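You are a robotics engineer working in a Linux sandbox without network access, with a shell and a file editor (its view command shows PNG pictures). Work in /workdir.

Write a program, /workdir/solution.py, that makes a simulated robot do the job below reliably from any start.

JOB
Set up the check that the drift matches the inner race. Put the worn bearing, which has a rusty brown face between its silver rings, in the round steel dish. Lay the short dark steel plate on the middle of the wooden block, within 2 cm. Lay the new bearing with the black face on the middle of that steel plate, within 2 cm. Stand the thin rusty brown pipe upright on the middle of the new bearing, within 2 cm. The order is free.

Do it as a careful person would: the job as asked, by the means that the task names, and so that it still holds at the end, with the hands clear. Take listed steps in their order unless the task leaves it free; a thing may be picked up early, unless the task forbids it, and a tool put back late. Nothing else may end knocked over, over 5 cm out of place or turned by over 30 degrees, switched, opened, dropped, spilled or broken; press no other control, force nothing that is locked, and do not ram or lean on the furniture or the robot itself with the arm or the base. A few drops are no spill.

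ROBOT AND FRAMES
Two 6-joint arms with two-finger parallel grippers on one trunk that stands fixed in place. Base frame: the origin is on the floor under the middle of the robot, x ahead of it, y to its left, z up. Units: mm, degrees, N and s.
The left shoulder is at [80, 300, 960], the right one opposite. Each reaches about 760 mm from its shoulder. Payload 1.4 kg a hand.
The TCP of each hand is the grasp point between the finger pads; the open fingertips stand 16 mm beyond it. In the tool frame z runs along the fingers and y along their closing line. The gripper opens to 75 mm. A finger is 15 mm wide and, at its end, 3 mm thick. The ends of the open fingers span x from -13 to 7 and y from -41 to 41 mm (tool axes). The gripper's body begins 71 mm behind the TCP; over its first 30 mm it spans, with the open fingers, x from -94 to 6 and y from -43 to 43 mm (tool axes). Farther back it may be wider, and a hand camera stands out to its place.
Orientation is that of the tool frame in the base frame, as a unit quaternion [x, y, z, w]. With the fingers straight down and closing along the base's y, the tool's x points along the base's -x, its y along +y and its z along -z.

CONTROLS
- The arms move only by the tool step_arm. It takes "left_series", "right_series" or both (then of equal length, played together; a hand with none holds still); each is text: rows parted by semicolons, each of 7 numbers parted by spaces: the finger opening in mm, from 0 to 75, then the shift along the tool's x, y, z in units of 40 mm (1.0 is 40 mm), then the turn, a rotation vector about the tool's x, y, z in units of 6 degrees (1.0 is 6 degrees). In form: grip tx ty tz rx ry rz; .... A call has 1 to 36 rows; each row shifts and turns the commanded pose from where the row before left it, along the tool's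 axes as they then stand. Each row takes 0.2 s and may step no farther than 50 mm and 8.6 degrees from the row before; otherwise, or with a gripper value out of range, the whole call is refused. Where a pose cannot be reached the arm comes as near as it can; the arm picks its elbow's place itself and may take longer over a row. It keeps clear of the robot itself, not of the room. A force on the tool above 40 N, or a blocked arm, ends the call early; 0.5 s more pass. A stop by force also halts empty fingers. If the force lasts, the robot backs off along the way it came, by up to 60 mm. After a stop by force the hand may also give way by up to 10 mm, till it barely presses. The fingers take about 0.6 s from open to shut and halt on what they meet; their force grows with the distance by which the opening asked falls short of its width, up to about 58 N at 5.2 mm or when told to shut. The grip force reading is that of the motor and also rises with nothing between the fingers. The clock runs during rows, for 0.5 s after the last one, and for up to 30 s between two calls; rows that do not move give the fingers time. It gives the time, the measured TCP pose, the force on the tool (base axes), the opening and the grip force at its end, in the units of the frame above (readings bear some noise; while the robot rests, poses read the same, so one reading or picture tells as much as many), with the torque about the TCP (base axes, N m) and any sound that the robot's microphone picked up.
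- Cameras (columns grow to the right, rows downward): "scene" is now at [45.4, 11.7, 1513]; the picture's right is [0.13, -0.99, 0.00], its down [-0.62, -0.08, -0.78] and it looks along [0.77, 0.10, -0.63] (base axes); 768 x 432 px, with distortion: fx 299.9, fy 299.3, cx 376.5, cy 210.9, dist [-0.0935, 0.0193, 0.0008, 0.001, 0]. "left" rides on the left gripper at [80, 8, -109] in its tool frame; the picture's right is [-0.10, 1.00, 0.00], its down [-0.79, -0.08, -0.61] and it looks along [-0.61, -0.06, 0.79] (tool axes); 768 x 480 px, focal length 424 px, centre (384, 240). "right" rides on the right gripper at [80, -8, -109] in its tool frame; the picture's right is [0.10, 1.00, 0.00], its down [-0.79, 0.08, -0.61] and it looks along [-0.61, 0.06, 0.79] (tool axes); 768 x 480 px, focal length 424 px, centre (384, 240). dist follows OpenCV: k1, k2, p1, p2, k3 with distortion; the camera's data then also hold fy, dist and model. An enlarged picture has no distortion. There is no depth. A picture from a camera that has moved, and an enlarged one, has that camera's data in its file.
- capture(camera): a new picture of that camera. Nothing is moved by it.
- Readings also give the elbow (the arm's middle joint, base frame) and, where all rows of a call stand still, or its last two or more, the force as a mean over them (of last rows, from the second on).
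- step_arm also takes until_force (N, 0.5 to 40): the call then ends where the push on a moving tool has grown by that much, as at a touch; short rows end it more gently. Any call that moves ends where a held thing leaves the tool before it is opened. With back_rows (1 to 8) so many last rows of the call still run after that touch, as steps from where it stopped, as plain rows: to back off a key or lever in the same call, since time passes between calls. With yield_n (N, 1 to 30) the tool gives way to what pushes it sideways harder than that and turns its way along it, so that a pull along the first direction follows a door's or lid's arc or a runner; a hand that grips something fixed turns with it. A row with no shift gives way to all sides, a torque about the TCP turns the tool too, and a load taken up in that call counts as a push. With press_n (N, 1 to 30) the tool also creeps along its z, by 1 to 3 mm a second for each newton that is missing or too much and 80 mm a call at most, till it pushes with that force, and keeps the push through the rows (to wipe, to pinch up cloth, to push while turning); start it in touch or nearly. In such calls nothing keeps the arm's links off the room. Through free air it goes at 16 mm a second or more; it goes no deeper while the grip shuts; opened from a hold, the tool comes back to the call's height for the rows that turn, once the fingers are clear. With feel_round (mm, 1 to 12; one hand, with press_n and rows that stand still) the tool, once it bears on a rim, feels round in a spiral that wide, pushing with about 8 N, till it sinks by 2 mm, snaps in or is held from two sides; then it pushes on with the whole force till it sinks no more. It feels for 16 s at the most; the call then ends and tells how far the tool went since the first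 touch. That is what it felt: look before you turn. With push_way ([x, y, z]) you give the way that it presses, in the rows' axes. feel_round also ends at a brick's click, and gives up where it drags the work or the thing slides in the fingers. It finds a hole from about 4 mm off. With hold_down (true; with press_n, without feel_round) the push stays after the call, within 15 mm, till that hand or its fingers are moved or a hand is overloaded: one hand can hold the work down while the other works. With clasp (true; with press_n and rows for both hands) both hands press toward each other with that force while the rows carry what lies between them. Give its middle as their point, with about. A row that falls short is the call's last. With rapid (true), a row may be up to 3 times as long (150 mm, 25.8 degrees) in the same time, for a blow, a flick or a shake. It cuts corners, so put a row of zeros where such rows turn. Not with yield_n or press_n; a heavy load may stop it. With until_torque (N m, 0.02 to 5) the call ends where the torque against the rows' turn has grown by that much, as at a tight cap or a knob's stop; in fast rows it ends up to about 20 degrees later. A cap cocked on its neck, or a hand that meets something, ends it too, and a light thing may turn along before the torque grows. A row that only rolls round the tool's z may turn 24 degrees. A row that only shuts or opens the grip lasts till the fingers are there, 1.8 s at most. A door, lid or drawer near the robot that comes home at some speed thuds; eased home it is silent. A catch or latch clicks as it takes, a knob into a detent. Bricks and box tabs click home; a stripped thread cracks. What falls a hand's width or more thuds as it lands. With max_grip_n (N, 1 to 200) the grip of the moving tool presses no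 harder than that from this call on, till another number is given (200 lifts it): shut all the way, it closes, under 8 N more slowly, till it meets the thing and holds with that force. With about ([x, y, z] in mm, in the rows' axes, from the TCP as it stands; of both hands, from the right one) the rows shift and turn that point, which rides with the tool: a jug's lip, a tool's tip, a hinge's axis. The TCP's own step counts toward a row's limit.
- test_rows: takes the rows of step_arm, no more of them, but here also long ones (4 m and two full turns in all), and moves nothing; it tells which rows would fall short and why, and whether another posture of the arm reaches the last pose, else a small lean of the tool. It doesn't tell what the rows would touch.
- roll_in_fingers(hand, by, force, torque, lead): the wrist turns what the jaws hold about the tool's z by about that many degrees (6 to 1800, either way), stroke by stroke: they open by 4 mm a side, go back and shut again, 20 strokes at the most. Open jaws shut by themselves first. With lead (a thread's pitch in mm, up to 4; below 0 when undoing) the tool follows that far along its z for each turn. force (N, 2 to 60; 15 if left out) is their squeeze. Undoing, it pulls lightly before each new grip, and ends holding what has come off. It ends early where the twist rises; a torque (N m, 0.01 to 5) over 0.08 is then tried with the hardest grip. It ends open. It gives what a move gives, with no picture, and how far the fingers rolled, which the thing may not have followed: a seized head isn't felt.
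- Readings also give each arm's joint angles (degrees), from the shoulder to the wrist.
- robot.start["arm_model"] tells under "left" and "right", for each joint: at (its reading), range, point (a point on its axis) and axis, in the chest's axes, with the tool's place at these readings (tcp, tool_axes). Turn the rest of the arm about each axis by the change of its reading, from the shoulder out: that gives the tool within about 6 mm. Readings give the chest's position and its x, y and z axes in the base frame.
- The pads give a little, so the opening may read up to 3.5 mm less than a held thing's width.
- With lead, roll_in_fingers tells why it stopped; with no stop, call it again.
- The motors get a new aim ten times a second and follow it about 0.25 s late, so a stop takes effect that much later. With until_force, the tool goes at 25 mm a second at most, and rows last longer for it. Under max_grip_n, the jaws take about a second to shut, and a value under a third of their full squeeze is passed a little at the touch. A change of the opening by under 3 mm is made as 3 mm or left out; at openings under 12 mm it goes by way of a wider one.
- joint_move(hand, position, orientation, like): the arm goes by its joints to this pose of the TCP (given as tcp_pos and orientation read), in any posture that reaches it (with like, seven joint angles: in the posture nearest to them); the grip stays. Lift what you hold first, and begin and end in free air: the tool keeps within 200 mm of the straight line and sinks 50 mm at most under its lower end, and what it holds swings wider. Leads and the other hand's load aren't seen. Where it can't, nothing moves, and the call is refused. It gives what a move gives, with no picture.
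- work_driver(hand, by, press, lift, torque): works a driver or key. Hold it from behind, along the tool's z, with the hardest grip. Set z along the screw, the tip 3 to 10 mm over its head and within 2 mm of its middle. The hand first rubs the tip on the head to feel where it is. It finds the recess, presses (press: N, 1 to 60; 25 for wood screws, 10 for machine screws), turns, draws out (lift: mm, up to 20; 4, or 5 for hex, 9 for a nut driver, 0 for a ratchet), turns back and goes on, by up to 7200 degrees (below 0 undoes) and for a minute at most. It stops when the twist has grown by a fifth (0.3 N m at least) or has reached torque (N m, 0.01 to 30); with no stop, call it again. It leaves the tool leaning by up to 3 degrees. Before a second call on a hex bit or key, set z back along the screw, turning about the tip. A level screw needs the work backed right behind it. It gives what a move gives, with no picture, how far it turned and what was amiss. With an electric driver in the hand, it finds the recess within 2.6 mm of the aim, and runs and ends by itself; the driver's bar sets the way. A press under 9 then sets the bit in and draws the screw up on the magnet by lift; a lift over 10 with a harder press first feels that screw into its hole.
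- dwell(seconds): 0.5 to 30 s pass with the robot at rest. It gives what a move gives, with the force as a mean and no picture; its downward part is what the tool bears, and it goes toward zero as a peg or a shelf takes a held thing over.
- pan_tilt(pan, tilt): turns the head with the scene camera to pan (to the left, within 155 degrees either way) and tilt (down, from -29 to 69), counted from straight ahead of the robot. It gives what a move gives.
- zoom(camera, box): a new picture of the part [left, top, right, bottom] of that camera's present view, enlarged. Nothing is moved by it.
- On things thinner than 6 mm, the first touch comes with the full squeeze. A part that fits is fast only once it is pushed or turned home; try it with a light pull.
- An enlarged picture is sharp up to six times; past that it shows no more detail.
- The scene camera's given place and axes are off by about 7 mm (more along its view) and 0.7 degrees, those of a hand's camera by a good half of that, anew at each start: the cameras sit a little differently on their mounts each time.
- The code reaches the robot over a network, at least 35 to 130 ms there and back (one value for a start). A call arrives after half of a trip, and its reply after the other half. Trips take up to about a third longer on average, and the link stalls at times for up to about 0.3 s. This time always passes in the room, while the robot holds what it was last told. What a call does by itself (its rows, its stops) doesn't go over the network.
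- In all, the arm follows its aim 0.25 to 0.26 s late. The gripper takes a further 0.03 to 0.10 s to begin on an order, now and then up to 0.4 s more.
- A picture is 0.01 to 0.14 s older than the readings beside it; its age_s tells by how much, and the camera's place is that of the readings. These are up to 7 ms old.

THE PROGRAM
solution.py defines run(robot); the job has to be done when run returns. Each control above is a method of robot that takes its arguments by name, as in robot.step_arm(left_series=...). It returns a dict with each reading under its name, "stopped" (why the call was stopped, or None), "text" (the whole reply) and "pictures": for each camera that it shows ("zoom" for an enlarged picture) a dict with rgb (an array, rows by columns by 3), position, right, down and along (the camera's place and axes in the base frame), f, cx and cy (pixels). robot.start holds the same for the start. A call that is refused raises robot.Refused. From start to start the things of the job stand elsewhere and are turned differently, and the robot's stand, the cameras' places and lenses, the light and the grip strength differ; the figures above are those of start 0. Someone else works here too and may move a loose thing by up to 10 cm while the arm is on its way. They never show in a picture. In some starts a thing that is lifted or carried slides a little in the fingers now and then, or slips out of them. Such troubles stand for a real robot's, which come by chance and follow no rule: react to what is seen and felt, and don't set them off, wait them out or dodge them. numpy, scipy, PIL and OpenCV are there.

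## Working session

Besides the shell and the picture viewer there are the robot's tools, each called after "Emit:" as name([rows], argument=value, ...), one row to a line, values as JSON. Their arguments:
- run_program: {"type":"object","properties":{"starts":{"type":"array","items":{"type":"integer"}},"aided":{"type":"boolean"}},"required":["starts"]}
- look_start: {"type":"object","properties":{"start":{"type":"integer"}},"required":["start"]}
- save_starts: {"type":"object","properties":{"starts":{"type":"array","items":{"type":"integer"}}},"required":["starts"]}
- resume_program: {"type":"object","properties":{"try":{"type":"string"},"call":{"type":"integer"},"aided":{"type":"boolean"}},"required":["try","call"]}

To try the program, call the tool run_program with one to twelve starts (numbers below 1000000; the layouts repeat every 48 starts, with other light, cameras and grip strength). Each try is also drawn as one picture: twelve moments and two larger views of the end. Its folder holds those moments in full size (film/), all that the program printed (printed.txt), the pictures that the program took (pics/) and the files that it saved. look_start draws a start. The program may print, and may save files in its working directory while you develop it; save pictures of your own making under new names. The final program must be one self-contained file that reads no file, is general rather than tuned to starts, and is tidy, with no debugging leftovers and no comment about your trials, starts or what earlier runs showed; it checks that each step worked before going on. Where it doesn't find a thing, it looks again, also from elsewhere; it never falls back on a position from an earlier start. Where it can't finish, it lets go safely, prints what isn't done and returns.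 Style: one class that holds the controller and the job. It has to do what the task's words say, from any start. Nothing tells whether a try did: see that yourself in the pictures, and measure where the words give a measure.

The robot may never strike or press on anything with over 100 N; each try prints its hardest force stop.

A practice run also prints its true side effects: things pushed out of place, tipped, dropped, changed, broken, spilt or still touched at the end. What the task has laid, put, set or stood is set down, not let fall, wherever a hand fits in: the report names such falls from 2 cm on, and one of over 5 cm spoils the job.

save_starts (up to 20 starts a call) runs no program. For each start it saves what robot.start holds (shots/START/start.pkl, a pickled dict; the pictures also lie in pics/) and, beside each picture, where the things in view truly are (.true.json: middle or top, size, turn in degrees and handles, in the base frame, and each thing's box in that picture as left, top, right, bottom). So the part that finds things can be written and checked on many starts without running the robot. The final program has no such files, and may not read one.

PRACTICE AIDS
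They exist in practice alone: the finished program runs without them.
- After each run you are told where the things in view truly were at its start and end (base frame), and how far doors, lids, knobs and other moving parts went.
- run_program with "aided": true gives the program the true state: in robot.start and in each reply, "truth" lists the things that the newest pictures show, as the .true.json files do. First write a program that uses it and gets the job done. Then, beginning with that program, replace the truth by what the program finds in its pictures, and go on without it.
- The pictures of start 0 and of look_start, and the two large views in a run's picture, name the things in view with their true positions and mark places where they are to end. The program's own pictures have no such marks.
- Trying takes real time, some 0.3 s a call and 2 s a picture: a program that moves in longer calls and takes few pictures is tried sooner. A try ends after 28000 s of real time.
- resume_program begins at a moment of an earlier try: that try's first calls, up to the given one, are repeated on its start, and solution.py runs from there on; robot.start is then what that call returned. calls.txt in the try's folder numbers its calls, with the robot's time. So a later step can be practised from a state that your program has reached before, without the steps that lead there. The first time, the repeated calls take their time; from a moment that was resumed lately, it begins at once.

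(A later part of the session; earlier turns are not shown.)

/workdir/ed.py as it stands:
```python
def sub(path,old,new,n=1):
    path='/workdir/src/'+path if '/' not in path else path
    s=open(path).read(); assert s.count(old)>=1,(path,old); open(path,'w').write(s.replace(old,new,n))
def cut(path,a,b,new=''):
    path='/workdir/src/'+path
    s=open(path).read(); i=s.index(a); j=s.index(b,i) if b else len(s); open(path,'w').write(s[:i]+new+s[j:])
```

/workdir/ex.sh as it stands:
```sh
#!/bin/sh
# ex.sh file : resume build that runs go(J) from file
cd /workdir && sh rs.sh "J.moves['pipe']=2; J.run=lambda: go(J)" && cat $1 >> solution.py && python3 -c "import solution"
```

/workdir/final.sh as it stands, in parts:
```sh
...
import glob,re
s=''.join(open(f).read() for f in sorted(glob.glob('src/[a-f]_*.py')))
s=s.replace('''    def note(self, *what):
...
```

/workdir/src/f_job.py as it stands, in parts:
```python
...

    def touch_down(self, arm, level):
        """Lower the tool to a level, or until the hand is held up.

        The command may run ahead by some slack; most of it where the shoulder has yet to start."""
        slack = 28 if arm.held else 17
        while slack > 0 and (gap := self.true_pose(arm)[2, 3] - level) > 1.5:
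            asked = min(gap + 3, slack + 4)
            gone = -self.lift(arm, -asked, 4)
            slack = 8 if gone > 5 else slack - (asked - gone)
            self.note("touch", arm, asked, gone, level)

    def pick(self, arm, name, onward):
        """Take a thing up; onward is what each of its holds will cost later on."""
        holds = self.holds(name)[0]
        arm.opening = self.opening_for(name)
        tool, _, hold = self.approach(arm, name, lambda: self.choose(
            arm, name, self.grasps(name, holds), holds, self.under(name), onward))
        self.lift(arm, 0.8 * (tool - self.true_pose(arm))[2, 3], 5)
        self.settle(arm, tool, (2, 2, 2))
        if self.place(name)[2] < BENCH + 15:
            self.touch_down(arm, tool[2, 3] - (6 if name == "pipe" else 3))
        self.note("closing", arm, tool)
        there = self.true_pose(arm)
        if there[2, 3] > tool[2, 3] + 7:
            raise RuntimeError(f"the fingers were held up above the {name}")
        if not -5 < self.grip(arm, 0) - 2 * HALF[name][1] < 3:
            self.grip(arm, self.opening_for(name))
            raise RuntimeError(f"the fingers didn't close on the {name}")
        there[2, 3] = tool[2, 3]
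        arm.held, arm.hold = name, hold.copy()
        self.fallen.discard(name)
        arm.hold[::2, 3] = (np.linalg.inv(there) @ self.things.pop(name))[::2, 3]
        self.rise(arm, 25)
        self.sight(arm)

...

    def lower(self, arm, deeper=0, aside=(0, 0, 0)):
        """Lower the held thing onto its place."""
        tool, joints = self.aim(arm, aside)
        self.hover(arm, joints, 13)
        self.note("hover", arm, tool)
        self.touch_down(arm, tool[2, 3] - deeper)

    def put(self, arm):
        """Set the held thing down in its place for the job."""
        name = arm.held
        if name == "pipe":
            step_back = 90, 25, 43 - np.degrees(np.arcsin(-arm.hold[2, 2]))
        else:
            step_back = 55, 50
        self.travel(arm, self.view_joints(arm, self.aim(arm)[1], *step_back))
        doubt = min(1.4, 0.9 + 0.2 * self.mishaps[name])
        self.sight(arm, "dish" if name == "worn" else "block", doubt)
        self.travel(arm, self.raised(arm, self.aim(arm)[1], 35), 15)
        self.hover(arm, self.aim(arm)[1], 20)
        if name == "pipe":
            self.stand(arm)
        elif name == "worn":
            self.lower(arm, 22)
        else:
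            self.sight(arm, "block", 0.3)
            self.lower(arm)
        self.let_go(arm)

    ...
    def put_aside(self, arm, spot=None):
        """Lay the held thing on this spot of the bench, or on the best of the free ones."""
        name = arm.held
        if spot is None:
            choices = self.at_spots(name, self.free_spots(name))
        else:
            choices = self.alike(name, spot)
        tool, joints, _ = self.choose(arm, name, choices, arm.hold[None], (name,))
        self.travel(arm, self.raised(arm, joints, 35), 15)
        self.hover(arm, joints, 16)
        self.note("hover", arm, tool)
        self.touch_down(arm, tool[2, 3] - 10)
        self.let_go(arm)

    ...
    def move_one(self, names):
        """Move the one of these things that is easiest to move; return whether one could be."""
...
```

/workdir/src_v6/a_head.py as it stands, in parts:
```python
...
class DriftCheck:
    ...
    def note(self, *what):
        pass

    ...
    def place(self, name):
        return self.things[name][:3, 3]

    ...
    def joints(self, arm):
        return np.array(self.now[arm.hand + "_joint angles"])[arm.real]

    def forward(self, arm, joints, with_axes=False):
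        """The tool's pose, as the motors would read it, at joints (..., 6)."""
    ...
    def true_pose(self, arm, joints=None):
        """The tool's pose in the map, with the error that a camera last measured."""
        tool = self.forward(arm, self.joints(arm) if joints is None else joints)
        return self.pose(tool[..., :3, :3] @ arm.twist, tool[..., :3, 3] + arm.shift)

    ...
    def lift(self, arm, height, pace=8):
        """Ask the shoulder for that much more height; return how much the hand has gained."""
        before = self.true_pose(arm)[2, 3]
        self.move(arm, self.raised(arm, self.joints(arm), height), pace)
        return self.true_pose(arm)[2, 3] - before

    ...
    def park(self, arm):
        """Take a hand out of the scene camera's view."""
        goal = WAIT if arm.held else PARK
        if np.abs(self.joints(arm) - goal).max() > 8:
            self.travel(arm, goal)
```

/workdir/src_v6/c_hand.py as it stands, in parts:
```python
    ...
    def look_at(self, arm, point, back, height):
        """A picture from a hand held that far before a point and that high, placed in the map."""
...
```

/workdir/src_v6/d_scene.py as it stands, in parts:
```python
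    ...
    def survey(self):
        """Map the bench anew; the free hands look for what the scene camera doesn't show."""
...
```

Emit:
run_program(starts=[216,224,225,226,227,228,229,230,231,232,233,234])

```text
start 216: the program ran to its end; ended at 349 s after 198 calls; force stops 0; side effects: none; picture: runs/045_start216/film.png
truly, at the start (base frame, mm): worn bearing middle [642.0, 120.0, 866.0], turned 57.0 degrees; short press plate middle [521.0, 34.0, 866.0], turned -90.0 degrees; hardwood block top [620.0, 14.0, 898.0], turned -90.0 degrees; new bearing middle [560.0, 123.0, 866.0], turned 47.0 degrees; steel drift pipe middle [524.0, -226.0, 872.0], turned -85.0 degrees; steel parts dish middle [595.0, 352.0, 881.0], turned -123.0 degrees; new bearing inner race middle [560.0, 123.0, 866.0], turned to 0.0 degrees (shut 0.0, open 360.0); worn bearing inner race middle [642.0, 120.0, 866.0], turned to 0.0 degrees (shut 0.0, open 360.0); hardwood block middle [620.0, 14.0, 879.0], turned -90.0 degrees; long nut driver middle [748.0, 437.0, 871.0], turned -90.0 degrees
truly, at the end (base frame, mm): worn bearing middle [605.0, 349.0, 880.0], turned 83.0 degrees; dish top [595.0, 352.0, 874.0], turned -122.0 degrees; short press plate middle [618.0, 13.0, 904.0], turned -30.0 degrees; hardwood block top [620.0, 14.0, 898.0], turned -90.0 degrees; new bearing middle [618.0, 13.0, 916.0], turned 37.0 degrees; steel drift pipe middle [619.0, 11.0, 990.0], turned 30.0 degrees; steel parts dish middle [595.0, 352.0, 881.0], turned -122.0 degrees; worn bearing inner race middle [605.0, 349.0, 880.0], turned to 0.0 degrees (shut 0.0, open 360.0); long nut driver middle [748.0, 437.0, 871.0], turned -90.0 degrees; housing screw middle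 [715.0, -690.0, 864.0], turned -10.0 degrees
truly, parts that move: new bearing inner race turns from 0 (shut) to 360 (open) degrees: 0 at the start, -1.1 to 0 on the way, -1 at the end; worn bearing inner race turns from 0 (shut) to 360 (open) degrees: 0 at the start, 0 to 0 on the way, 0 at the end; repair kit box lid turns from 0 (shut) to 150 (open) degrees: -0 at the start, -0 to -0 on the way, -0 at the end; front puller jaw turns from -6 (shut) to 28 (open) degrees: -0.3 at the start, -0.3 to -0.3 on the way, -0.3 at the end

start 224: the program ran to its end; ended at 394 s after 218 calls; force stops 0; side effects: none; picture: runs/045_start224/film.png
truly, at the start (base frame, mm): worn bearing middle [631.0, -21.0, 866.0], turned 138.0 degrees; dish top [615.0, 164.0, 874.0], turned 33.0 degrees; short press plate middle [497.0, -42.0, 866.0], turned -90.0 degrees; hardwood block top [620.0, -124.0, 898.0], turned -90.0 degrees; new bearing middle [570.0, -4.0, 866.0], turned -90.0 degrees; steel drift pipe middle [524.0, -226.0, 872.0], turned -85.0 degrees; steel parts dish middle [615.0, 164.0, 881.0], turned 33.0 degrees; hardwood block middle [620.0, -124.0, 879.0], turned -90.0 degrees; new bearing inner race middle [570.0, -4.0, 866.0], turned to 0.0 degrees (shut 0.0, open 360.0); worn bearing inner race middle [631.0, -21.0, 866.0], turned to 0.0 degrees (shut 0.0, open 360.0); long nut driver middle [748.0, 437.0, 871.0], turned -90.0 degrees
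truly, at the end (base frame, mm): worn bearing middle [621.0, 164.0, 880.0], turned 158.0 degrees; dish top [615.0, 164.0, 874.0], turned 33.0 degrees; short press plate middle [618.0, -124.0, 904.0], turned -160.0 degrees; hardwood block top [620.0, -124.0, 898.0], turned -90.0 degrees; new bearing middle [621.0, -122.0, 916.0], turned -101.0 degrees; steel drift pipe middle [623.0, -124.0, 990.0], turned 47.0 degrees; long nut driver middle [748.0, 437.0, 871.0], turned -90.0 degrees; housing screw middle [715.0, -690.0, 864.0], turned -10.0 degrees
truly, parts that move: new bearing inner race turns from 0 (shut) to 360 (open) degrees: 0 at the start, 0 to 1.3 on the way, 0.5 at the end; worn bearing inner race turns from 0 (shut) to 360 (open) degrees: 0 at the start, 0 to 0 on the way, 0 at the end; repair kit box lid turns from 0 (shut) to 150 (open) degrees: -0 at the start, -0 to -0 on the way, -0 at the end; shaft seal box lid turns from 0 (shut) to 150 (open) degrees: -0 at the start, -0 to -0 on the way, -0 at the end; front puller jaw turns from -6 (shut) to 28 (open) degrees: -0.3 at the start, -0.3 to -0.3 on the way, -0.3 at the end
Looking again: the plate isn't seen where it was.

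start 225: the program ran to its end; ended at 359 s after 209 calls; force stops 0; side effects: none; picture: runs/045_start225/film.png
truly, at the start (base frame, mm): worn bearing middle [634.0, 116.0, 866.0], turned -155.0 degrees; short press plate middle [511.0, 30.0, 866.0], turned -90.0 degrees; hardwood block top [620.0, 1.0, 898.0], turned -90.0 degrees; new bearing middle [566.0, 137.0, 866.0], turned -139.0 degrees; steel drift pipe middle [524.0, -226.0, 872.0], turned -85.0 degrees; steel parts dish middle [580.0, 361.0, 881.0], turned 175.0 degrees; new bearing inner race middle [566.0, 137.0, 866.0], turned to 0.0 degrees (shut 0.0, open 360.0); worn bearing inner race middle [634.0, 116.0, 866.0], turned to 0.0 degrees (shut 0.0, open 360.0); hardwood block middle [620.0, 1.0, 879.0], turned -90.0 degrees
truly, at the end (base frame, mm): worn bearing middle [581.0, 362.0, 880.0], turned -125.0 degrees; dish top [580.0, 361.0, 874.0], turned 175.0 degrees; short press plate middle [623.0, 2.0, 904.0], turned -28.0 degrees; hardwood block top [620.0, 1.0, 898.0], turned -90.0 degrees; new bearing middle [625.0, 3.0, 916.0], turned -140.0 degrees; steel drift pipe middle [626.0, 3.0, 990.0], turned 78.0 degrees; worn bearing inner race middle [581.0, 362.0, 880.0], turned to -0.0 degrees (shut 0.0, open 360.0); steel parts dish middle [580.0, 361.0, 881.0], turned 175.0 degrees; long nut driver middle [748.0, 437.0, 871.0], turned -90.0 degrees; housing screw middle [715.0, -690.0, 864.0], turned -10.0 degrees
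truly, parts that move: new bearing inner race turns from 0 (shut) to 360 (open) degrees: 0 at the start, -2.7 to 0 on the way, -1.4 at the end; worn bearing inner race turns from 0 (shut) to 360 (open) degrees: 0 at the start, 0 to 0 on the way, -0 at the end; repair kit box lid turns from 0 (shut) to 150 (open) degrees: -0 at the start, -0 to -0 on the way, -0 at the end; shaft seal box lid turns from 0 (shut) to 150 (open) degrees: -0 at the start, -0 to -0 on the way, -0 at the end; front puller jaw turns from -6 (shut) to 28 (open) degrees: -0.3 at the start, -0.3 to -0.3 on the way, -0.3 at the end; upper puller jaw turns from -6 (shut) to 28 (open) degrees: 21 at the start, 21 to 21 on the way, 21 at the end; puller spindle slides from -60 (shut) to 2 (open) mm: 0 at the start, 0 to 0 on the way, 0 at the end

start 226: the program ran to its end; ended at 346 s after 189 calls; force stops 0; side effects: none; picture: runs/045_start226/film.png
truly, at the start (base frame, mm): worn bearing middle [662.0, 108.0, 866.0], turned 169.0 degrees; dish top [619.0, 310.0, 874.0], turned -153.0 degrees; short press plate middle [501.0, -14.0, 866.0], turned -90.0 degrees; hardwood block top [620.0, -9.0, 898.0], turned -90.0 degrees; new bearing middle [579.0, 100.0, 866.0], turned 61.0 degrees; steel drift pipe middle [524.0, -226.0, 872.0], turned -85.0 degrees; steel parts dish middle [619.0, 310.0, 881.0], turned -153.0 degrees; new bearing inner race middle [579.0, 100.0, 866.0], turned to 0.0 degrees (shut 0.0, open 360.0); worn bearing inner race middle [662.0, 108.0, 866.0], turned to 0.0 degrees (shut 0.0, open 360.0); hardwood block middle [620.0, -9.0, 879.0], turned -90.0 degrees; long nut driver middle [748.0, 437.0, 871.0], turned -90.0 degrees
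truly, at the end (base frame, mm): worn bearing middle [635.0, 305.0, 880.0], turned -168.0 degrees; dish top [619.0, 310.0, 874.0], turned -153.0 degrees; short press plate middle [620.0, -9.0, 904.0], turned -31.0 degrees; hardwood block top [620.0, -9.0, 898.0], turned -90.0 degrees; new bearing middle [622.0, -9.0, 916.0], turned 51.0 degrees; steel drift pipe middle [624.0, -12.0, 990.0], turned 39.0 degrees; steel parts dish middle [619.0, 310.0, 881.0], turned -153.0 degrees; worn bearing inner race middle [635.0, 305.0, 880.0], turned to 0.0 degrees (shut 0.0, open 360.0); long nut driver middle [748.0, 437.0, 871.0], turned -90.0 degrees; housing screw middle [715.0, -690.0, 864.0], turned -10.0 degrees
truly, parts that move: new bearing inner race turns from 0 (shut) to 360 (open) degrees: 0 at the start, -1.4 to 0.2 on the way, -1.4 at the end; worn bearing inner race turns from 0 (shut) to 360 (open) degrees: 0 at the start, 0 to 0 on the way, 0 at the end; repair kit box lid turns from 0 (shut) to 150 (open) degrees: -0 at the start, -0 to -0 on the way, -0 at the end; shaft seal box lid turns from 0 (shut) to 150 (open) degrees: -0 at the start, -0 to -0 on the way, -0 at the end; bearing box lid turns from 0 (shut) to 150 (open) degrees: -0 at the start, -0 to -0 on the way, -0 at the end; front puller jaw turns from -6 (shut) to 28 (open) degrees: -0.3 at the start, -0.3 to -0.3 on the way, -0.3 at the end; upper puller jaw turns from -6 (shut) to 28 (open) degrees: 21 at the start, 21 to 21 on the way, 21 at the end; puller spindle slides from -60 (shut) to 2 (open) mm: 0 at the start, 0 to 0 on the way, 0 at the end

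start 227: the program ran to its end; ended at 412 s after 212 calls; force stops 1, the hardest at 40 N; side effects: none; picture: runs/045_start227/film.png
truly, at the start (base frame, mm): worn bearing middle [632.0, 35.0, 866.0], turned -50.0 degrees; dish top [603.0, 265.0, 874.0], turned -41.0 degrees; short press plate middle [539.0, -82.0, 866.0], turned -90.0 degrees; hardwood block top [620.0, -79.0, 898.0], turned -90.0 degrees; new bearing middle [562.0, 51.0, 866.0], turned 11.0 degrees; steel drift pipe middle [524.0, -176.0, 872.0], turned -85.0 degrees; steel parts dish middle [603.0, 265.0, 881.0], turned -41.0 degrees; new bearing inner race middle [562.0, 51.0, 866.0], turned to 0.0 degrees (shut 0.0, open 360.0); hardwood block middle [620.0, -79.0, 879.0], turned -90.0 degrees; worn bearing inner race middle [632.0, 35.0, 866.0], turned to 0.0 degrees (shut 0.0, open 360.0)
truly, at the end (base frame, mm): worn bearing middle [618.0, 269.0, 880.0], turned -13.0 degrees; dish top [603.0, 265.0, 874.0], turned -41.0 degrees; short press plate middle [615.0, -79.0, 904.0], turned -159.0 degrees; hardwood block top [620.0, -79.0, 898.0], turned -90.0 degrees; new bearing middle [614.0, -77.0, 916.0], turned -16.0 degrees; steel drift pipe middle [616.0, -79.0, 990.0], turned 16.0 degrees; steel parts dish middle [603.0, 265.0, 881.0], turned -41.0 degrees; worn bearing inner race middle [618.0, 269.0, 880.0], turned to -0.0 degrees (shut 0.0, open 360.0); housing screw middle [715.0, -640.0, 864.0], turned -10.0 degrees; long nut driver middle [748.0, 487.0, 871.0], turned -90.0 degrees; housing screw middle [723.0, -675.0, 864.0], turned -1.0 degrees; housing screw middle [715.0, -710.0, 864.0], turned 8.0 degrees
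truly, parts that move: new bearing inner race turns from 0 (shut) to 360 (open) degrees: 0 at the start, -0.9 to 0.3 on the way, -0.9 at the end; worn bearing inner race turns from 0 (shut) to 360 (open) degrees: 0 at the start, 0 to 0 on the way, -0 at the end; front puller jaw turns from -6 (shut) to 28 (open) degrees: -0.3 at the start, -0.3 to -0.3 on the way, -0.3 at the end
Looking again: the left arm was stopped: stopped in row 6 (left hand): the held thing left the tool; the commanded pose is now the measured one.
Looking again: the left arm was stopped: stopped in row 1 (left hand): the force on the tool passed its limit at 40 N (the readings are from after the stop); the commanded pose is now the measured one.

start 228: the program ran to its end; ended at 458 s after 241 calls; force stops 0; side effects: none; picture: runs/045_start228/film.png
truly, at the start (base frame, mm): worn bearing middle [644.0, 22.0, 866.0], turned 11.0 degrees; dish top [582.0, 207.0, 874.0], turned 147.0 degrees; short press plate middle [493.0, -61.0, 866.0], turned -90.0 degrees; hardwood block top [620.0, -91.0, 898.0], turned -90.0 degrees; new bearing middle [582.0, 36.0, 866.0], turned 27.0 degrees; steel drift pipe middle [524.0, -226.0, 872.0], turned -85.0 degrees; steel parts dish middle [582.0, 207.0, 881.0], turned 147.0 degrees; hardwood block middle [620.0, -91.0, 879.0], turned -90.0 degrees; new bearing inner race middle [582.0, 36.0, 866.0], turned to 0.0 degrees (shut 0.0, open 360.0); worn bearing inner race middle [644.0, 22.0, 866.0], turned to 0.0 degrees (shut 0.0, open 360.0); long nut driver middle [748.0, 437.0, 871.0], turned -90.0 degrees
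truly, at the end (base frame, mm): worn bearing middle [591.0, 207.0, 880.0], turned 30.0 degrees; dish top [582.0, 207.0, 874.0], turned 147.0 degrees; short press plate middle [619.0, -89.0, 904.0], turned -159.0 degrees; hardwood block top [620.0, -91.0, 898.0], turned -90.0 degrees; new bearing middle [624.0, -91.0, 916.0], turned 16.0 degrees; steel drift pipe middle [627.0, -92.0, 990.0], turned 28.0 degrees; steel parts dish middle [582.0, 207.0, 881.0], turned 147.0 degrees; worn bearing inner race middle [591.0, 207.0, 880.0], turned to 0.0 degrees (shut 0.0, open 360.0); long nut driver middle [748.0, 437.0, 871.0], turned -90.0 degrees; housing screw middle [715.0, -690.0, 864.0], turned -10.0 degrees
truly, parts that move: new bearing inner race turns from 0 (shut) to 360 (open) degrees: 0 at the start, -0.9 to 0 on the way, -0.6 at the end; worn bearing inner race turns from 0 (shut) to 360 (open) degrees: 0 at the start, 0 to 0 on the way, 0 at the end; front puller jaw turns from -6 (shut) to 28 (open) degrees: -0.3 at the start, -0.3 to -0.3 on the way, -0.3 at the end
Looking again: the right arm was stopped: stopped in row 6 (right hand): the held thing left the tool; the commanded pose is now the measured one.
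Looking again: the right arm was stopped: stopped in row 6 (right hand): the held thing left the tool; the commanded pose is now the measured one.

start 229: the program ran to its end; ended at 380 s after 204 calls; force stops 0; side effects: none; picture: runs/045_start229/film.png
truly, at the start (base frame, mm): worn bearing middle [628.0, 82.0, 866.0], turned -177.0 degrees; dish top [597.0, 260.0, 874.0], turned 122.0 degrees; short press plate middle [513.0, -79.0, 866.0], turned -90.0 degrees; hardwood block top [620.0, -70.0, 898.0], turned -90.0 degrees; new bearing middle [550.0, 62.0, 866.0], turned 151.0 degrees; steel drift pipe middle [524.0, -176.0, 872.0], turned -85.0 degrees; steel parts dish middle [597.0, 260.0, 881.0], turned 122.0 degrees; new bearing inner race middle [550.0, 62.0, 866.0], turned to 0.0 degrees (shut 0.0, open 360.0); hardwood block middle [620.0, -70.0, 879.0], turned -90.0 degrees; worn bearing inner race middle [628.0, 82.0, 866.0], turned to 0.0 degrees (shut 0.0, open 360.0)
truly, at the end (base frame, mm): worn bearing middle [606.0, 257.0, 880.0], turned -153.0 degrees; dish top [597.0, 260.0, 874.0], turned 122.0 degrees; short press plate middle [623.0, -70.0, 904.0], turned -159.0 degrees; hardwood block top [620.0, -70.0, 898.0], turned -90.0 degrees; new bearing middle [622.0, -75.0, 916.0], turned 149.0 degrees; steel drift pipe middle [623.0, -77.0, 990.0], turned 70.0 degrees; steel parts dish middle [597.0, 260.0, 881.0], turned 122.0 degrees; worn bearing inner race middle [606.0, 257.0, 880.0], turned to 0.0 degrees (shut 0.0, open 360.0); housing screw middle [715.0, -640.0, 864.0], turned -10.0 degrees; long nut driver middle [748.0, 487.0, 871.0], turned -90.0 degrees; housing screw middle [723.0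, -675.0, 864.0], turned -1.0 degrees; housing screw middle [715.0, -710.0, 864.0], turned 8.0 degrees
truly, parts that move: new bearing inner race turns from 0 (shut) to 360 (open) degrees: 0 at the start, 0 to 0.2 on the way, 0.1 at the end; worn bearing inner race turns from 0 (shut) to 360 (open) degrees: 0 at the start, 0 to 0 on the way, 0 at the end; shaft seal box lid turns from 0 (shut) to 150 (open) degrees: -0 at the start, -0 to -0 on the way, -0 at the end; front puller jaw turns from -6 (shut) to 28 (open) degrees: -0.3 at the start, -0.3 to -0.3 on the way, -0.3 at the end; upper puller jaw turns from -6 (shut) to 28 (open) degrees: 21 at the start, 21 to 21 on the way, 21 at the end; puller spindle slides from -60 (shut) to 2 (open) mm: 0 at the start, 0 to 0 on the way, 0 at the end

start 230: the program ran to its end; ended at 346 s after 191 calls; force stops 0; side effects: none; picture: runs/045_start230/film.png
truly, at the start (base frame, mm): worn bearing middle [670.0, 21.0, 866.0], turned -168.0 degrees; dish top [605.0, 271.0, 874.0], turned 82.0 degrees; short press plate middle [528.0, -218.0, 866.0], turned -90.0 degrees; hardwood block top [620.0, -108.0, 898.0], turned -90.0 degrees; new bearing middle [575.0, 30.0, 866.0], turned -60.0 degrees; steel drift pipe middle [524.0, -326.0, 872.0], turned -85.0 degrees; steel parts dish middle [605.0, 271.0, 881.0], turned 82.0 degrees; hardwood block middle [620.0, -108.0, 879.0], turned -90.0 degrees; new bearing inner race middle [575.0, 30.0, 866.0], turned to 0.0 degrees (shut 0.0, open 360.0); long nut driver middle [748.0, 337.0, 871.0], turned -90.0 degrees; worn bearing inner race middle [670.0, 21.0, 866.0], turned to 0.0 degrees (shut 0.0, open 360.0)
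truly, at the end (base frame, mm): worn bearing middle [609.0, 272.0, 880.0], turned -148.0 degrees; dish top [605.0, 271.0, 874.0], turned 82.0 degrees; short press plate middle [622.0, -108.0, 904.0], turned -158.0 degrees; hardwood block top [620.0, -108.0, 898.0], turned -90.0 degrees; new bearing middle [625.0, -110.0, 916.0], turned -70.0 degrees; steel drift pipe middle [626.0, -109.0, 990.0], turned -5.0 degrees; worn bearing inner race middle [609.0, 272.0, 880.0], turned to 0.0 degrees (shut 0.0, open 360.0); steel parts dish middle [605.0, 271.0, 881.0], turned 82.0 degrees; long nut driver middle [748.0, 337.0, 871.0], turned -90.0 degrees
truly, parts that move: new bearing inner race turns from 0 (shut) to 360 (open) degrees: 0 at the start, -1.8 to 0 on the way, -1.4 at the end; worn bearing inner race turns from 0 (shut) to 360 (open) degrees: 0 at the start, 0 to 0 on the way, 0 at the end; repair kit box lid turns from 0 (shut) to 150 (open) degrees: -0 at the start, -0 to -0 on the way, -0 at the end; shaft seal box lid turns from 0 (shut) to 150 (open) degrees: -0 at the start, -0 to -0 on the way, -0 at the end; front puller jaw turns from -6 (shut) to 28 (open) degrees: -0.3 at the start, -0.3 to -0.3 on the way, -0.3 at the end

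start 231: the program ran to its end; ended at 413 s after 217 calls; force stops 0; side effects: none; picture: runs/045_start231/film.png
truly, at the start (base frame, mm): worn bearing middle [717.0, -58.0, 866.0], turned -23.0 degrees; dish top [655.0, 77.0, 874.0], turned -83.0 degrees; short press plate middle [546.0, -110.0, 866.0], turned -90.0 degrees; hardwood block top [670.0, -158.0, 898.0], turned -90.0 degrees; new bearing middle [615.0, -56.0, 866.0], turned -69.0 degrees; steel drift pipe middle [574.0, -276.0, 872.0], turned -85.0 degrees; hardwood block middle [670.0, -158.0, 879.0], turned -90.0 degrees; new bearing inner race middle [615.0, -56.0, 866.0], turned to 0.0 degrees (shut 0.0, open 360.0); steel parts dish middle [655.0, 77.0, 881.0], turned -83.0 degrees; worn bearing inner race middle [717.0, -58.0, 866.0], turned to 0.0 degrees (shut 0.0, open 360.0); long nut driver middle [798.0, 387.0, 871.0], turned -90.0 degrees
truly, at the end (base frame, mm): worn bearing middle [657.0, 82.0, 880.0], turned -2.0 degrees; dish top [655.0, 77.0, 874.0], turned -83.0 degrees; short press plate middle [672.0, -156.0, 904.0], turned -160.0 degrees; hardwood block top [670.0, -158.0, 898.0], turned -90.0 degrees; new bearing middle [673.0, -157.0, 916.0], turned -80.0 degrees; steel drift pipe middle [672.0, -156.0, 990.0], turned 30.0 degrees
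truly, parts that move: new bearing inner race turns from 0 (shut) to 360 (open) degrees: 0 at the start, 0 to 0.1 on the way, 0.1 at the end; worn bearing inner race turns from 0 (shut) to 360 (open) degrees: 0 at the start, -2.6 to 0 on the way, -2 at the end; repair kit box lid turns from 0 (shut) to 150 (open) degrees: -0 at the start, -0 to -0 on the way, -0 at the end; front puller jaw turns from -6 (shut) to 28 (open) degrees: -0.3 at the start, -0.3 to -0.3 on the way, -0.3 at the end; upper puller jaw turns from -6 (shut) to 28 (open) degrees: 21 at the start, 21 to 21 on the way, 21 at the end; puller spindle slides from -60 (shut) to 2 (open) mm: 0 at the start, 0 to 0 on the way, 0 at the end

start 232: the program ran to its end; ended at 865 s after 288 calls; force stops 0; side effects: none; picture: runs/045_start232/film.png
truly, at the start (base frame, mm): worn bearing middle [624.0, 13.0, 866.0], turned -77.0 degrees; dish top [583.0, 185.0, 874.0], turned 26.0 degrees; short press plate middle [496.0, -76.0, 866.0], turned -90.0 degrees; hardwood block top [620.0, -90.0, 898.0], turned -90.0 degrees; new bearing middle [551.0, 20.0, 866.0], turned -64.0 degrees; steel drift pipe middle [524.0, -226.0, 872.0], turned -85.0 degrees; steel parts dish middle [583.0, 185.0, 881.0], turned 26.0 degrees; hardwood block middle [620.0, -90.0, 879.0], turned -90.0 degrees; new bearing inner race middle [551.0, 20.0, 866.0], turned to 0.0 degrees (shut 0.0, open 360.0); worn bearing inner race middle [624.0, 13.0, 866.0], turned to 0.0 degrees (shut 0.0, open 360.0); long nut driver middle [748.0, 437.0, 871.0], turned -90.0 degrees
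truly, at the end (base frame, mm): worn bearing middle [717.0, -9.0, 866.0], turned -77.0 degrees; dish top [583.0, 185.0, 874.0], turned 26.0 degrees; short press plate middle [618.0, -89.0, 904.0], turned -160.0 degrees; hardwood block top [620.0, -90.0, 898.0], turned -90.0 degrees; new bearing middle [618.0, -90.0, 916.0], turned -74.0 degrees; steel drift pipe middle [617.0, -89.0, 990.0], turned 5.0 degrees; steel parts dish middle [583.0, 185.0, 881.0], turned 26.0 degrees; long nut driver middle [748.0, 437.0, 871.0], turned -90.0 degrees; housing screw middle [715.0, -690.0, 864.0], turned -10.0 degrees
truly, parts that move: new bearing inner race turns from 0 (shut) to 360 (open) degrees: 0 at the start, 0 to 1.5 on the way, 0.6 at the end; worn bearing inner race turns from 0 (shut) to 360 (open) degrees: 0 at the start, 0 to 0 on the way, 0 at the end; bearing box lid turns from 0 (shut) to 150 (open) degrees: -0 at the start, -0 to -0 on the way, -0 at the end; repair kit box lid turns from 0 (shut) to 150 (open) degrees: -0 at the start, -0 to -0 on the way, -0 at the end
Looking again: the worn isn't seen where it was.
Looking again: the left hand is held up.
Looking again: the left hand is held up.
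Looking again: the left hand is held up.
Looking again: the left hand is held up.
Looking again: the left hand is held up.
Looking again: the left hand is held up.
Looking again: the left hand is held up.
Looking again: the left hand is held up.
Not done: the worn isn't seen in its place on the dish.

start 233: the program ran to its end; ended at 475 s after 245 calls; force stops 0; side effects: none; picture: runs/045_start233/film.png
truly, at the start (base frame, mm): worn bearing middle [702.0, -68.0, 866.0], turned 61.0 degrees; dish top [652.0, 190.0, 874.0], turned 72.0 degrees; short press plate middle [572.0, -197.0, 866.0], turned -90.0 degrees; hardwood block top [670.0, -173.0, 898.0], turned -90.0 degrees; new bearing middle [607.0, -60.0, 866.0], turned 171.0 degrees; steel drift pipe middle [574.0, -276.0, 872.0], turned -85.0 degrees; steel parts dish middle [652.0, 190.0, 881.0], turned 72.0 degrees; hardwood block middle [670.0, -173.0, 879.0], turned -90.0 degrees; new bearing inner race middle [607.0, -60.0, 866.0], turned to 0.0 degrees (shut 0.0, open 360.0); worn bearing inner race middle [702.0, -68.0, 866.0], turned to 0.0 degrees (shut 0.0, open 360.0); long nut driver middle [798.0, 387.0, 871.0], turned -90.0 degrees
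truly, at the end (base frame, mm): worn bearing middle [653.0, 191.0, 880.0], turned 92.0 degrees; dish top [652.0, 190.0, 874.0], turned 72.0 degrees; short press plate middle [670.0, -170.0, 904.0], turned -159.0 degrees; hardwood block top [670.0, -173.0, 898.0], turned -90.0 degrees; new bearing middle [675.0, -172.0, 916.0], turned 152.0 degrees; steel drift pipe middle [675.0, -169.0, 990.0], turned 33.0 degrees; worn bearing inner race middle [653.0, 191.0, 880.0], turned to -5.4 degrees (shut 0.0, open 360.0); steel parts dish middle [652.0, 190.0, 881.0], turned 72.0 degrees
truly, parts that move: new bearing inner race turns from 0 (shut) to 360 (open) degrees: 0 at the start, -0.5 to 0.3 on the way, -0.5 at the end; worn bearing inner race turns from 0 (shut) to 360 (open) degrees: 0 at the start, -5.4 to 0 on the way, -5.4 at the end; front puller jaw turns from -6 (shut) to 28 (open) degrees: -0.3 at the start, -0.3 to -0.3 on the way, -0.3 at the end; puller spindle slides from -60 (shut) to 2 (open) mm: 0 at the start, 0 to 0 on the way, 0 at the end

start 234: the program ran to its end; ended at 394 s after 213 calls; force stops 0; side effects: none; picture: runs/045_start234/film.png
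truly, at the start (base frame, mm): worn bearing middle [632.0, 89.0, 866.0], turned 34.0 degrees; dish top [601.0, 235.0, 874.0], turned -179.0 degrees; short press plate middle [509.0, -55.0, 866.0], turned -90.0 degrees; hardwood block top [620.0, -46.0, 898.0], turned -90.0 degrees; new bearing middle [561.0, 90.0, 866.0], turned 9.0 degrees; steel drift pipe middle [524.0, -176.0, 872.0], turned -85.0 degrees; steel parts dish middle [601.0, 235.0, 881.0], turned -179.0 degrees; new bearing inner race middle [561.0, 90.0, 866.0], turned to 0.0 degrees (shut 0.0, open 360.0); worn bearing inner race middle [632.0, 89.0, 866.0], turned to 0.0 degrees (shut 0.0, open 360.0); hardwood block middle [620.0, -46.0, 879.0], turned -90.0 degrees
truly, at the end (base frame, mm): worn bearing middle [606.0, 236.0, 880.0], turned 74.0 degrees; dish top [601.0, 235.0, 874.0], turned -179.0 degrees; short press plate middle [615.0, -42.0, 904.0], turned -44.0 degrees; hardwood block top [620.0, -46.0, 898.0], turned -90.0 degrees; new bearing middle [616.0, -41.0, 916.0], turned -2.0 degrees; steel drift pipe middle [617.0, -45.0, 990.0], turned 36.0 degrees; steel parts dish middle [601.0, 235.0, 881.0], turned -179.0 degrees; worn bearing inner race middle [606.0, 236.0, 880.0], turned to 0.0 degrees (shut 0.0, open 360.0); long nut driver middle [748.0, 487.0, 871.0], turned -90.0 degrees; housing screw middle [715.0, -640.0, 864.0], turned -10.0 degrees; housing screw middle [723.0, -675.0, 864.0], turned -1.0 degrees
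truly, parts that move: new bearing inner race turns from 0 (shut) to 360 (open) degrees: 0 at the start, 0 to 2.5 on the way, 0.8 at the end; worn bearing inner race turns from 0 (shut) to 360 (open) degrees: 0 at the start, 0 to 0 on the way, 0 at the end; front puller jaw turns from -6 (shut) to 28 (open) degrees: -0.3 at the start, -0.3 to -0.3 on the way, -0.3 at the end; upper puller jaw turns from -6 (shut) to 28 (open) degrees: 21 at the start, 21 to 21 on the way, 21 at the end; puller spindle slides from -60 (shut) to 2 (open) mm: 0 at the start, 0 to 0 on the way, 0 at the end
Looking again: the worn isn't seen where it was.
```

```bash
cd /workdir; grep -n "MOVE" runs/045_start232/log.txt | cut -c1-110; awk '/MOVE worn/{c++} c==2' runs/045_start232/log.txt | cut -c1-150 | head -24; echo; grep -B9 -A3 "passed its limit" runs/045_start227/log.txt | cut -c1-170; ls runs/045_start232 | grep loc_worn | head -5
```

```text
4: 18  45.5 MOVE worn left 2 goal
9: 31  73.6 MOVE plate right 4 goal
27: 68 139.9 MOVE new right 3 goal
44:101 197.9 MOVE worn left 32 ('DRAG', array([-75.2,  27.4,   0. ]))
49:114 257.5 MOVE worn left 32 ('DRAG', array([-103.4,   37.6,    0. ]))
54:128 317.0 MOVE worn left 31 ('DRAG', array([-75.2,  27.4,   0. ]))
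59:141 381.6 MOVE worn left 35 ('DRAG', array([-75.2,  27.4,   0. ]))
64:154 446.3 MOVE worn left 32 ('DRAG', array([-75.2,  27.4,   0. ]))
69:167 511.1 MOVE worn left 31 ('DRAG', array([-75.2,  27.4,   0. ]))
74:180 576.8 MOVE worn left 37 ('DRAG', array([-75.2,  27.4,   0. ]))
79:193 641.5 MOVE worn left 32 ('DRAG', array([-75.2,  27.4,   0. ]))
84:206 705.0 MOVE pipe right 19 ('via', array([ 537., -250.]), np.float64(-100.0))
96:240 764.0 MOVE pipe right 6 goal
101 197.9 MOVE worn left 32 ('DRAG', array([-75.2,  27.4,   0. ]))
104 225.8   located worn 0.60 tw [-4.2  1.1  5.1] sh [ 1.8 -3.3 12.9] q [ 21  56  51  18  72 -86]
107 246.0   settle [12.1 59.6]
107 246.0 PRINT Looking again: the left hand is held up.
114 257.5 survey edge 492.0 block 0.71 [632 -97 879] dish 0.46 [591 179 881] plate 0.77 [632 -97 904] new 0.67 [631 -97 916] worn 0.63 [729 -16 866] p

 51 113.6   touch asked 6 gone 1.2 above 1.7 thing [616.8  29.9 876.1] z [ 30.8 -26.1] Fz 5.2
 52 114.6   touch asked 4 gone 0.1 above 1.6 thing [617.3  30.8 875.9] z [ 30.8 -26. ] Fz 5.8
 52 114.6   closing err [-0.1 -0.7 -1.4] [-0.   0.5  0.2] F [-16.4, 5.6, 5.8] q [ 22  59  49  29  75 -13]
 56 120.2   hold worn 0.60 step [-0.6 -0.4  0.3  0.   0.   0. ] at [ 2.2 -0.4 13.5] gap 38.8 
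 58 124.5   located dish 0.50 tw [-3.3  4.7 -2.8] sh [-13.9 -20.2   5.1] q [  2  17 101  15  81  -6]
 58 124.5   hold worn 0.64 step [-0.3 -0.1  0.1  0.   0.  -0. ] at [ 1.9 -0.6 13.6] gap 38.8 
 62 130.7   hover err [ 2.5  0.  13.5] [ 0.  -1.6  0.1] F [-3.9, 1.5, 0.2] q [ 3 30 98  1 89 -1]
 63 133.5   touch asked 32 gone 8.1 above 27.4 thing [605.  249.3 885.7] z [-2.2  0.1] Fz 4.6
 64 134.9   touch asked 12 gone 0.5 above 26.8 thing [609.7 248.4 885.3] z [-2.9  0.1] Fz 5.6
 65 135.8 PRINT Looking again: the left arm was stopped: stopped in row 1 (left hand): the force on the tool passed its limit at 40 N (the readings are from after the sto
 71 142.7 survey edge 476.0 block 0.49 [613 -86 879] dish 0.53 [594 250 881] plate 0.71 [533 -88 866] new 0.69 [611  88 866] worn 0.54 [609 254 880] pipe 0.55 [ 520 -180 
 71 142.7 MOVE plate right 22 goal
 73 157.2   located plate 0.61 tw [ 1.9 -0.4  0.8] sh [ -9.9 -14.5   7.7] q [  8  39  68  56  47 -68]
d020_loc_worn.jpg
d024_loc_worn.jpg
d104_loc_worn.jpg
d117_loc_worn.jpg
d131_loc_worn.jpg
```

```bash
cd /workdir; python3 - <<'EOF'
from ed import *
cut('a_head.py','zzzz','zzzz') if 0 else None
import glob
f=[p for p in glob.glob('src/[a-f]_*.py') if 'def touch_down' in open(p).read()][0][4:]
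cut(f,'    def touch_down','    def pick','''    def touch_down(self, arm, level, further=0):
        """Lower the tool to a level, and further in short steps, or until the hand is held up.

        The command may run ahead by some slack; most of it where the shoulder has yet to start."""
        slack = 28 if arm.held else 17
        while slack > 0 and (gap := self.true_pose(arm)[2, 3] - level) > 1.5 - further:
            asked = min(max(gap, further / 3) + 3, slack + 4)
            gone = -self.lift(arm, -asked, 4)
            self.note("touch", arm, asked, gone, level)
            slack = 8 if gone > 5 else slack - (asked - gone)

''')
sub('f_job.py','def lower(self, arm, deeper=0,','def lower(self, arm, further=0,')
sub('f_job.py','self.touch_down(arm, tool[2, 3] - deeper)','self.touch_down(arm, tool[2, 3], further)')
sub('f_job.py','self.lower(arm, 22)','self.lower(arm, further=24)')
sub('f_job.py','self.touch_down(arm, tool[2, 3] - 10)','self.touch_down(arm, tool[2, 3], further=18)')
EOF
diff src_v6/f_job.py src/f_job.py | grep -c .; grep -n "touch_down" src/*.py | cut -c1-120
cat > v/exp2.py <<'EOF'
def go(J):
    J.survey(); arm=J.arms[0]
    J.look_at(arm,J.place('block'),90,130); J.park(arm)
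    J.arms[1].mount_errors=[np.zeros(3)]
    fol=J.follow
    def follow(a,path,pace,**k):
        fol(a,path,pace,**k); print('goal',path[-1],'got',J.joints(a),'tool',J.forward(a,path[-1])[:3,3],J.forward(a,J.joints(a))[:3,3],J.now['left_contact_force'], J.now['text'][:300] if 'short' in J.now['text'] or 'reach' in J.now['text'] else '')
    J.follow=follow
    J.survey=lambda:None
    try: J.move_one(['worn'])
    except RuntimeError as e: print(e)
EOF
sh ex.sh v/exp2.py
```

```text
111
src/f_job.py:43:    def touch_down(self, arm, level, further=0):
src/f_job.py:63:            self.touch_down(arm, tool[2, 3] - (6 if name == "pipe" else 3))
src/f_job.py:89:            self.touch_down(arm, tool[2, 3])
src/f_job.py:130:        self.touch_down(arm, tool[2, 3], further)
src/f_job.py:200:        self.touch_down(arm, tool[2, 3], further=18)
src/f_job.py:206:        self.touch_down(arm, BENCH)
```

Emit:
resume_program(try="045_start232", call=97, aided=true)

```text
start 232: the program ran to its end; ended at 265 s after 22 calls; force stops 0; side effects: none; picture: runs/046_start232/film.png
truly, at the start (base frame, mm): worn bearing middle [624.0, 13.0, 866.0], turned -77.0 degrees; dish top [583.0, 185.0, 874.0], turned 26.0 degrees; short press plate middle [496.0, -76.0, 866.0], turned -90.0 degrees; hardwood block top [620.0, -90.0, 898.0], turned -90.0 degrees; new bearing middle [551.0, 20.0, 866.0], turned -64.0 degrees; steel drift pipe middle [524.0, -226.0, 872.0], turned -85.0 degrees; steel parts dish middle [583.0, 185.0, 881.0], turned 26.0 degrees; hardwood block middle [620.0, -90.0, 879.0], turned -90.0 degrees; new bearing inner race middle [551.0, 20.0, 866.0], turned to 0.0 degrees (shut 0.0, open 360.0); worn bearing inner race middle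 [624.0, 13.0, 866.0], turned to 0.0 degrees (shut 0.0, open 360.0); long nut driver middle [748.0, 437.0, 871.0], turned -90.0 degrees
truly, at the end (base frame, mm): worn bearing middle [717.0, -9.0, 866.0], turned -77.0 degrees; short press plate middle [618.0, -89.0, 904.0], turned -160.0 degrees; hardwood block top [620.0, -90.0, 898.0], turned -90.0 degrees; new bearing middle [618.0, -90.0, 916.0], turned -74.0 degrees; steel drift pipe middle [524.0, -226.0, 872.0], turned -85.0 degrees; new bearing inner race middle [618.0, -90.0, 916.0], turned to -0.0 degrees (shut 0.0, open 360.0); worn bearing inner race middle [717.0, -9.0, 866.0], turned to 0.0 degrees (shut 0.0, open 360.0); hardwood block middle [620.0, -90.0, 879.0], turned -90.0 degrees; long brass screw middle [903.0, -186.0, 863.0], turned -166.0 degrees; flange nut middle [901.0, -196.0, 863.0], turned -90.0 degrees; steel parts dish middle [583.0, 185.0, 881.0], turned 25.0 degrees; chrome cap nut middle [907.0, -208.0, 868.0], turned -80.0 degrees; earth lug middle [912.0, -223.0, 866.0], turned -75.0 degrees; pump seal plate middle [878.0, -295.0, 894.0], turned -105.0 degrees; socket extension bar middle [982.0, -123.0, 866.0], turned -131.0 degrees; bearing box lid middle [1029.0, 28.0, 957.0], turned to -0.0 degrees (shut 0.0, open 150.0)
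truly, parts that move: new bearing inner race turns from 0 (shut) to 360 (open) degrees: 0 at the start, 0 to 0 on the way, -0 at the end; worn bearing inner race turns from 0 (shut) to 360 (open) degrees: 0 at the start, 0 to 0 on the way, 0 at the end; bearing box lid turns from 0 (shut) to 150 (open) degrees: -0 at the start, -0 to -0 on the way, -0 at the end; repair kit box lid turns from 0 (shut) to 150 (open) degrees: -0 at the start, -0 to -0 on the way, -0 at the end
goal [22.  54.2 56.  11.5 85.  61.9] got [21.8 53.1 57.3 11.4 85.5 61.2] tool [665.8  -2.5 944.3] [664.5   2.8 946.6] [-7.1, 3.3, 0.3] 
goal [ 24.7  68.9  35.4  17.6  75.3 -83.2] got [ 25.   69.2  33.7  17.5  75.  -82.6] tool [718.   -3.4 918.6] [719.5  -8.6 928.2] [0.5, -0.5, 0.4] 
goal [ 24.7  69.8  34.7  18.1  75.2 -83.1] got [ 24.9  69.4  35.4  17.2  75.2 -82.8] tool [717.8  -3.3 910.8] [717.3  -5.5 913.3] [-1.8, 1.0, 1.2] 
goal [ 24.7  69.5  35.5  17.4  75.3 -83.1] got [ 24.9  70.   34.9  18.2  75.3 -83.1] tool [717.5  -3.2 910.6] [716.   -4.5 906.5] [0.8, -0.2, -0.7] 
goal [ 24.7  69.8  34.8  18.   75.3 -83.2] got [ 24.8  70.5  33.9  18.7  75.4 -83.3] tool [717.7  -3.3 910.6] [717.5  -3.5 906.7] [-15.2, 7.3, 0.3] 
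goal [22.  73.4 23.7  9.7 71.8 52.3] got [21.9 73.3 25.7  9.1 71.8 51.7] tool [702.4 -51.6 974.9] [701.9 -49.4 962.2] [2.3, -1.3, -1.1] 
the left hand is held up
```

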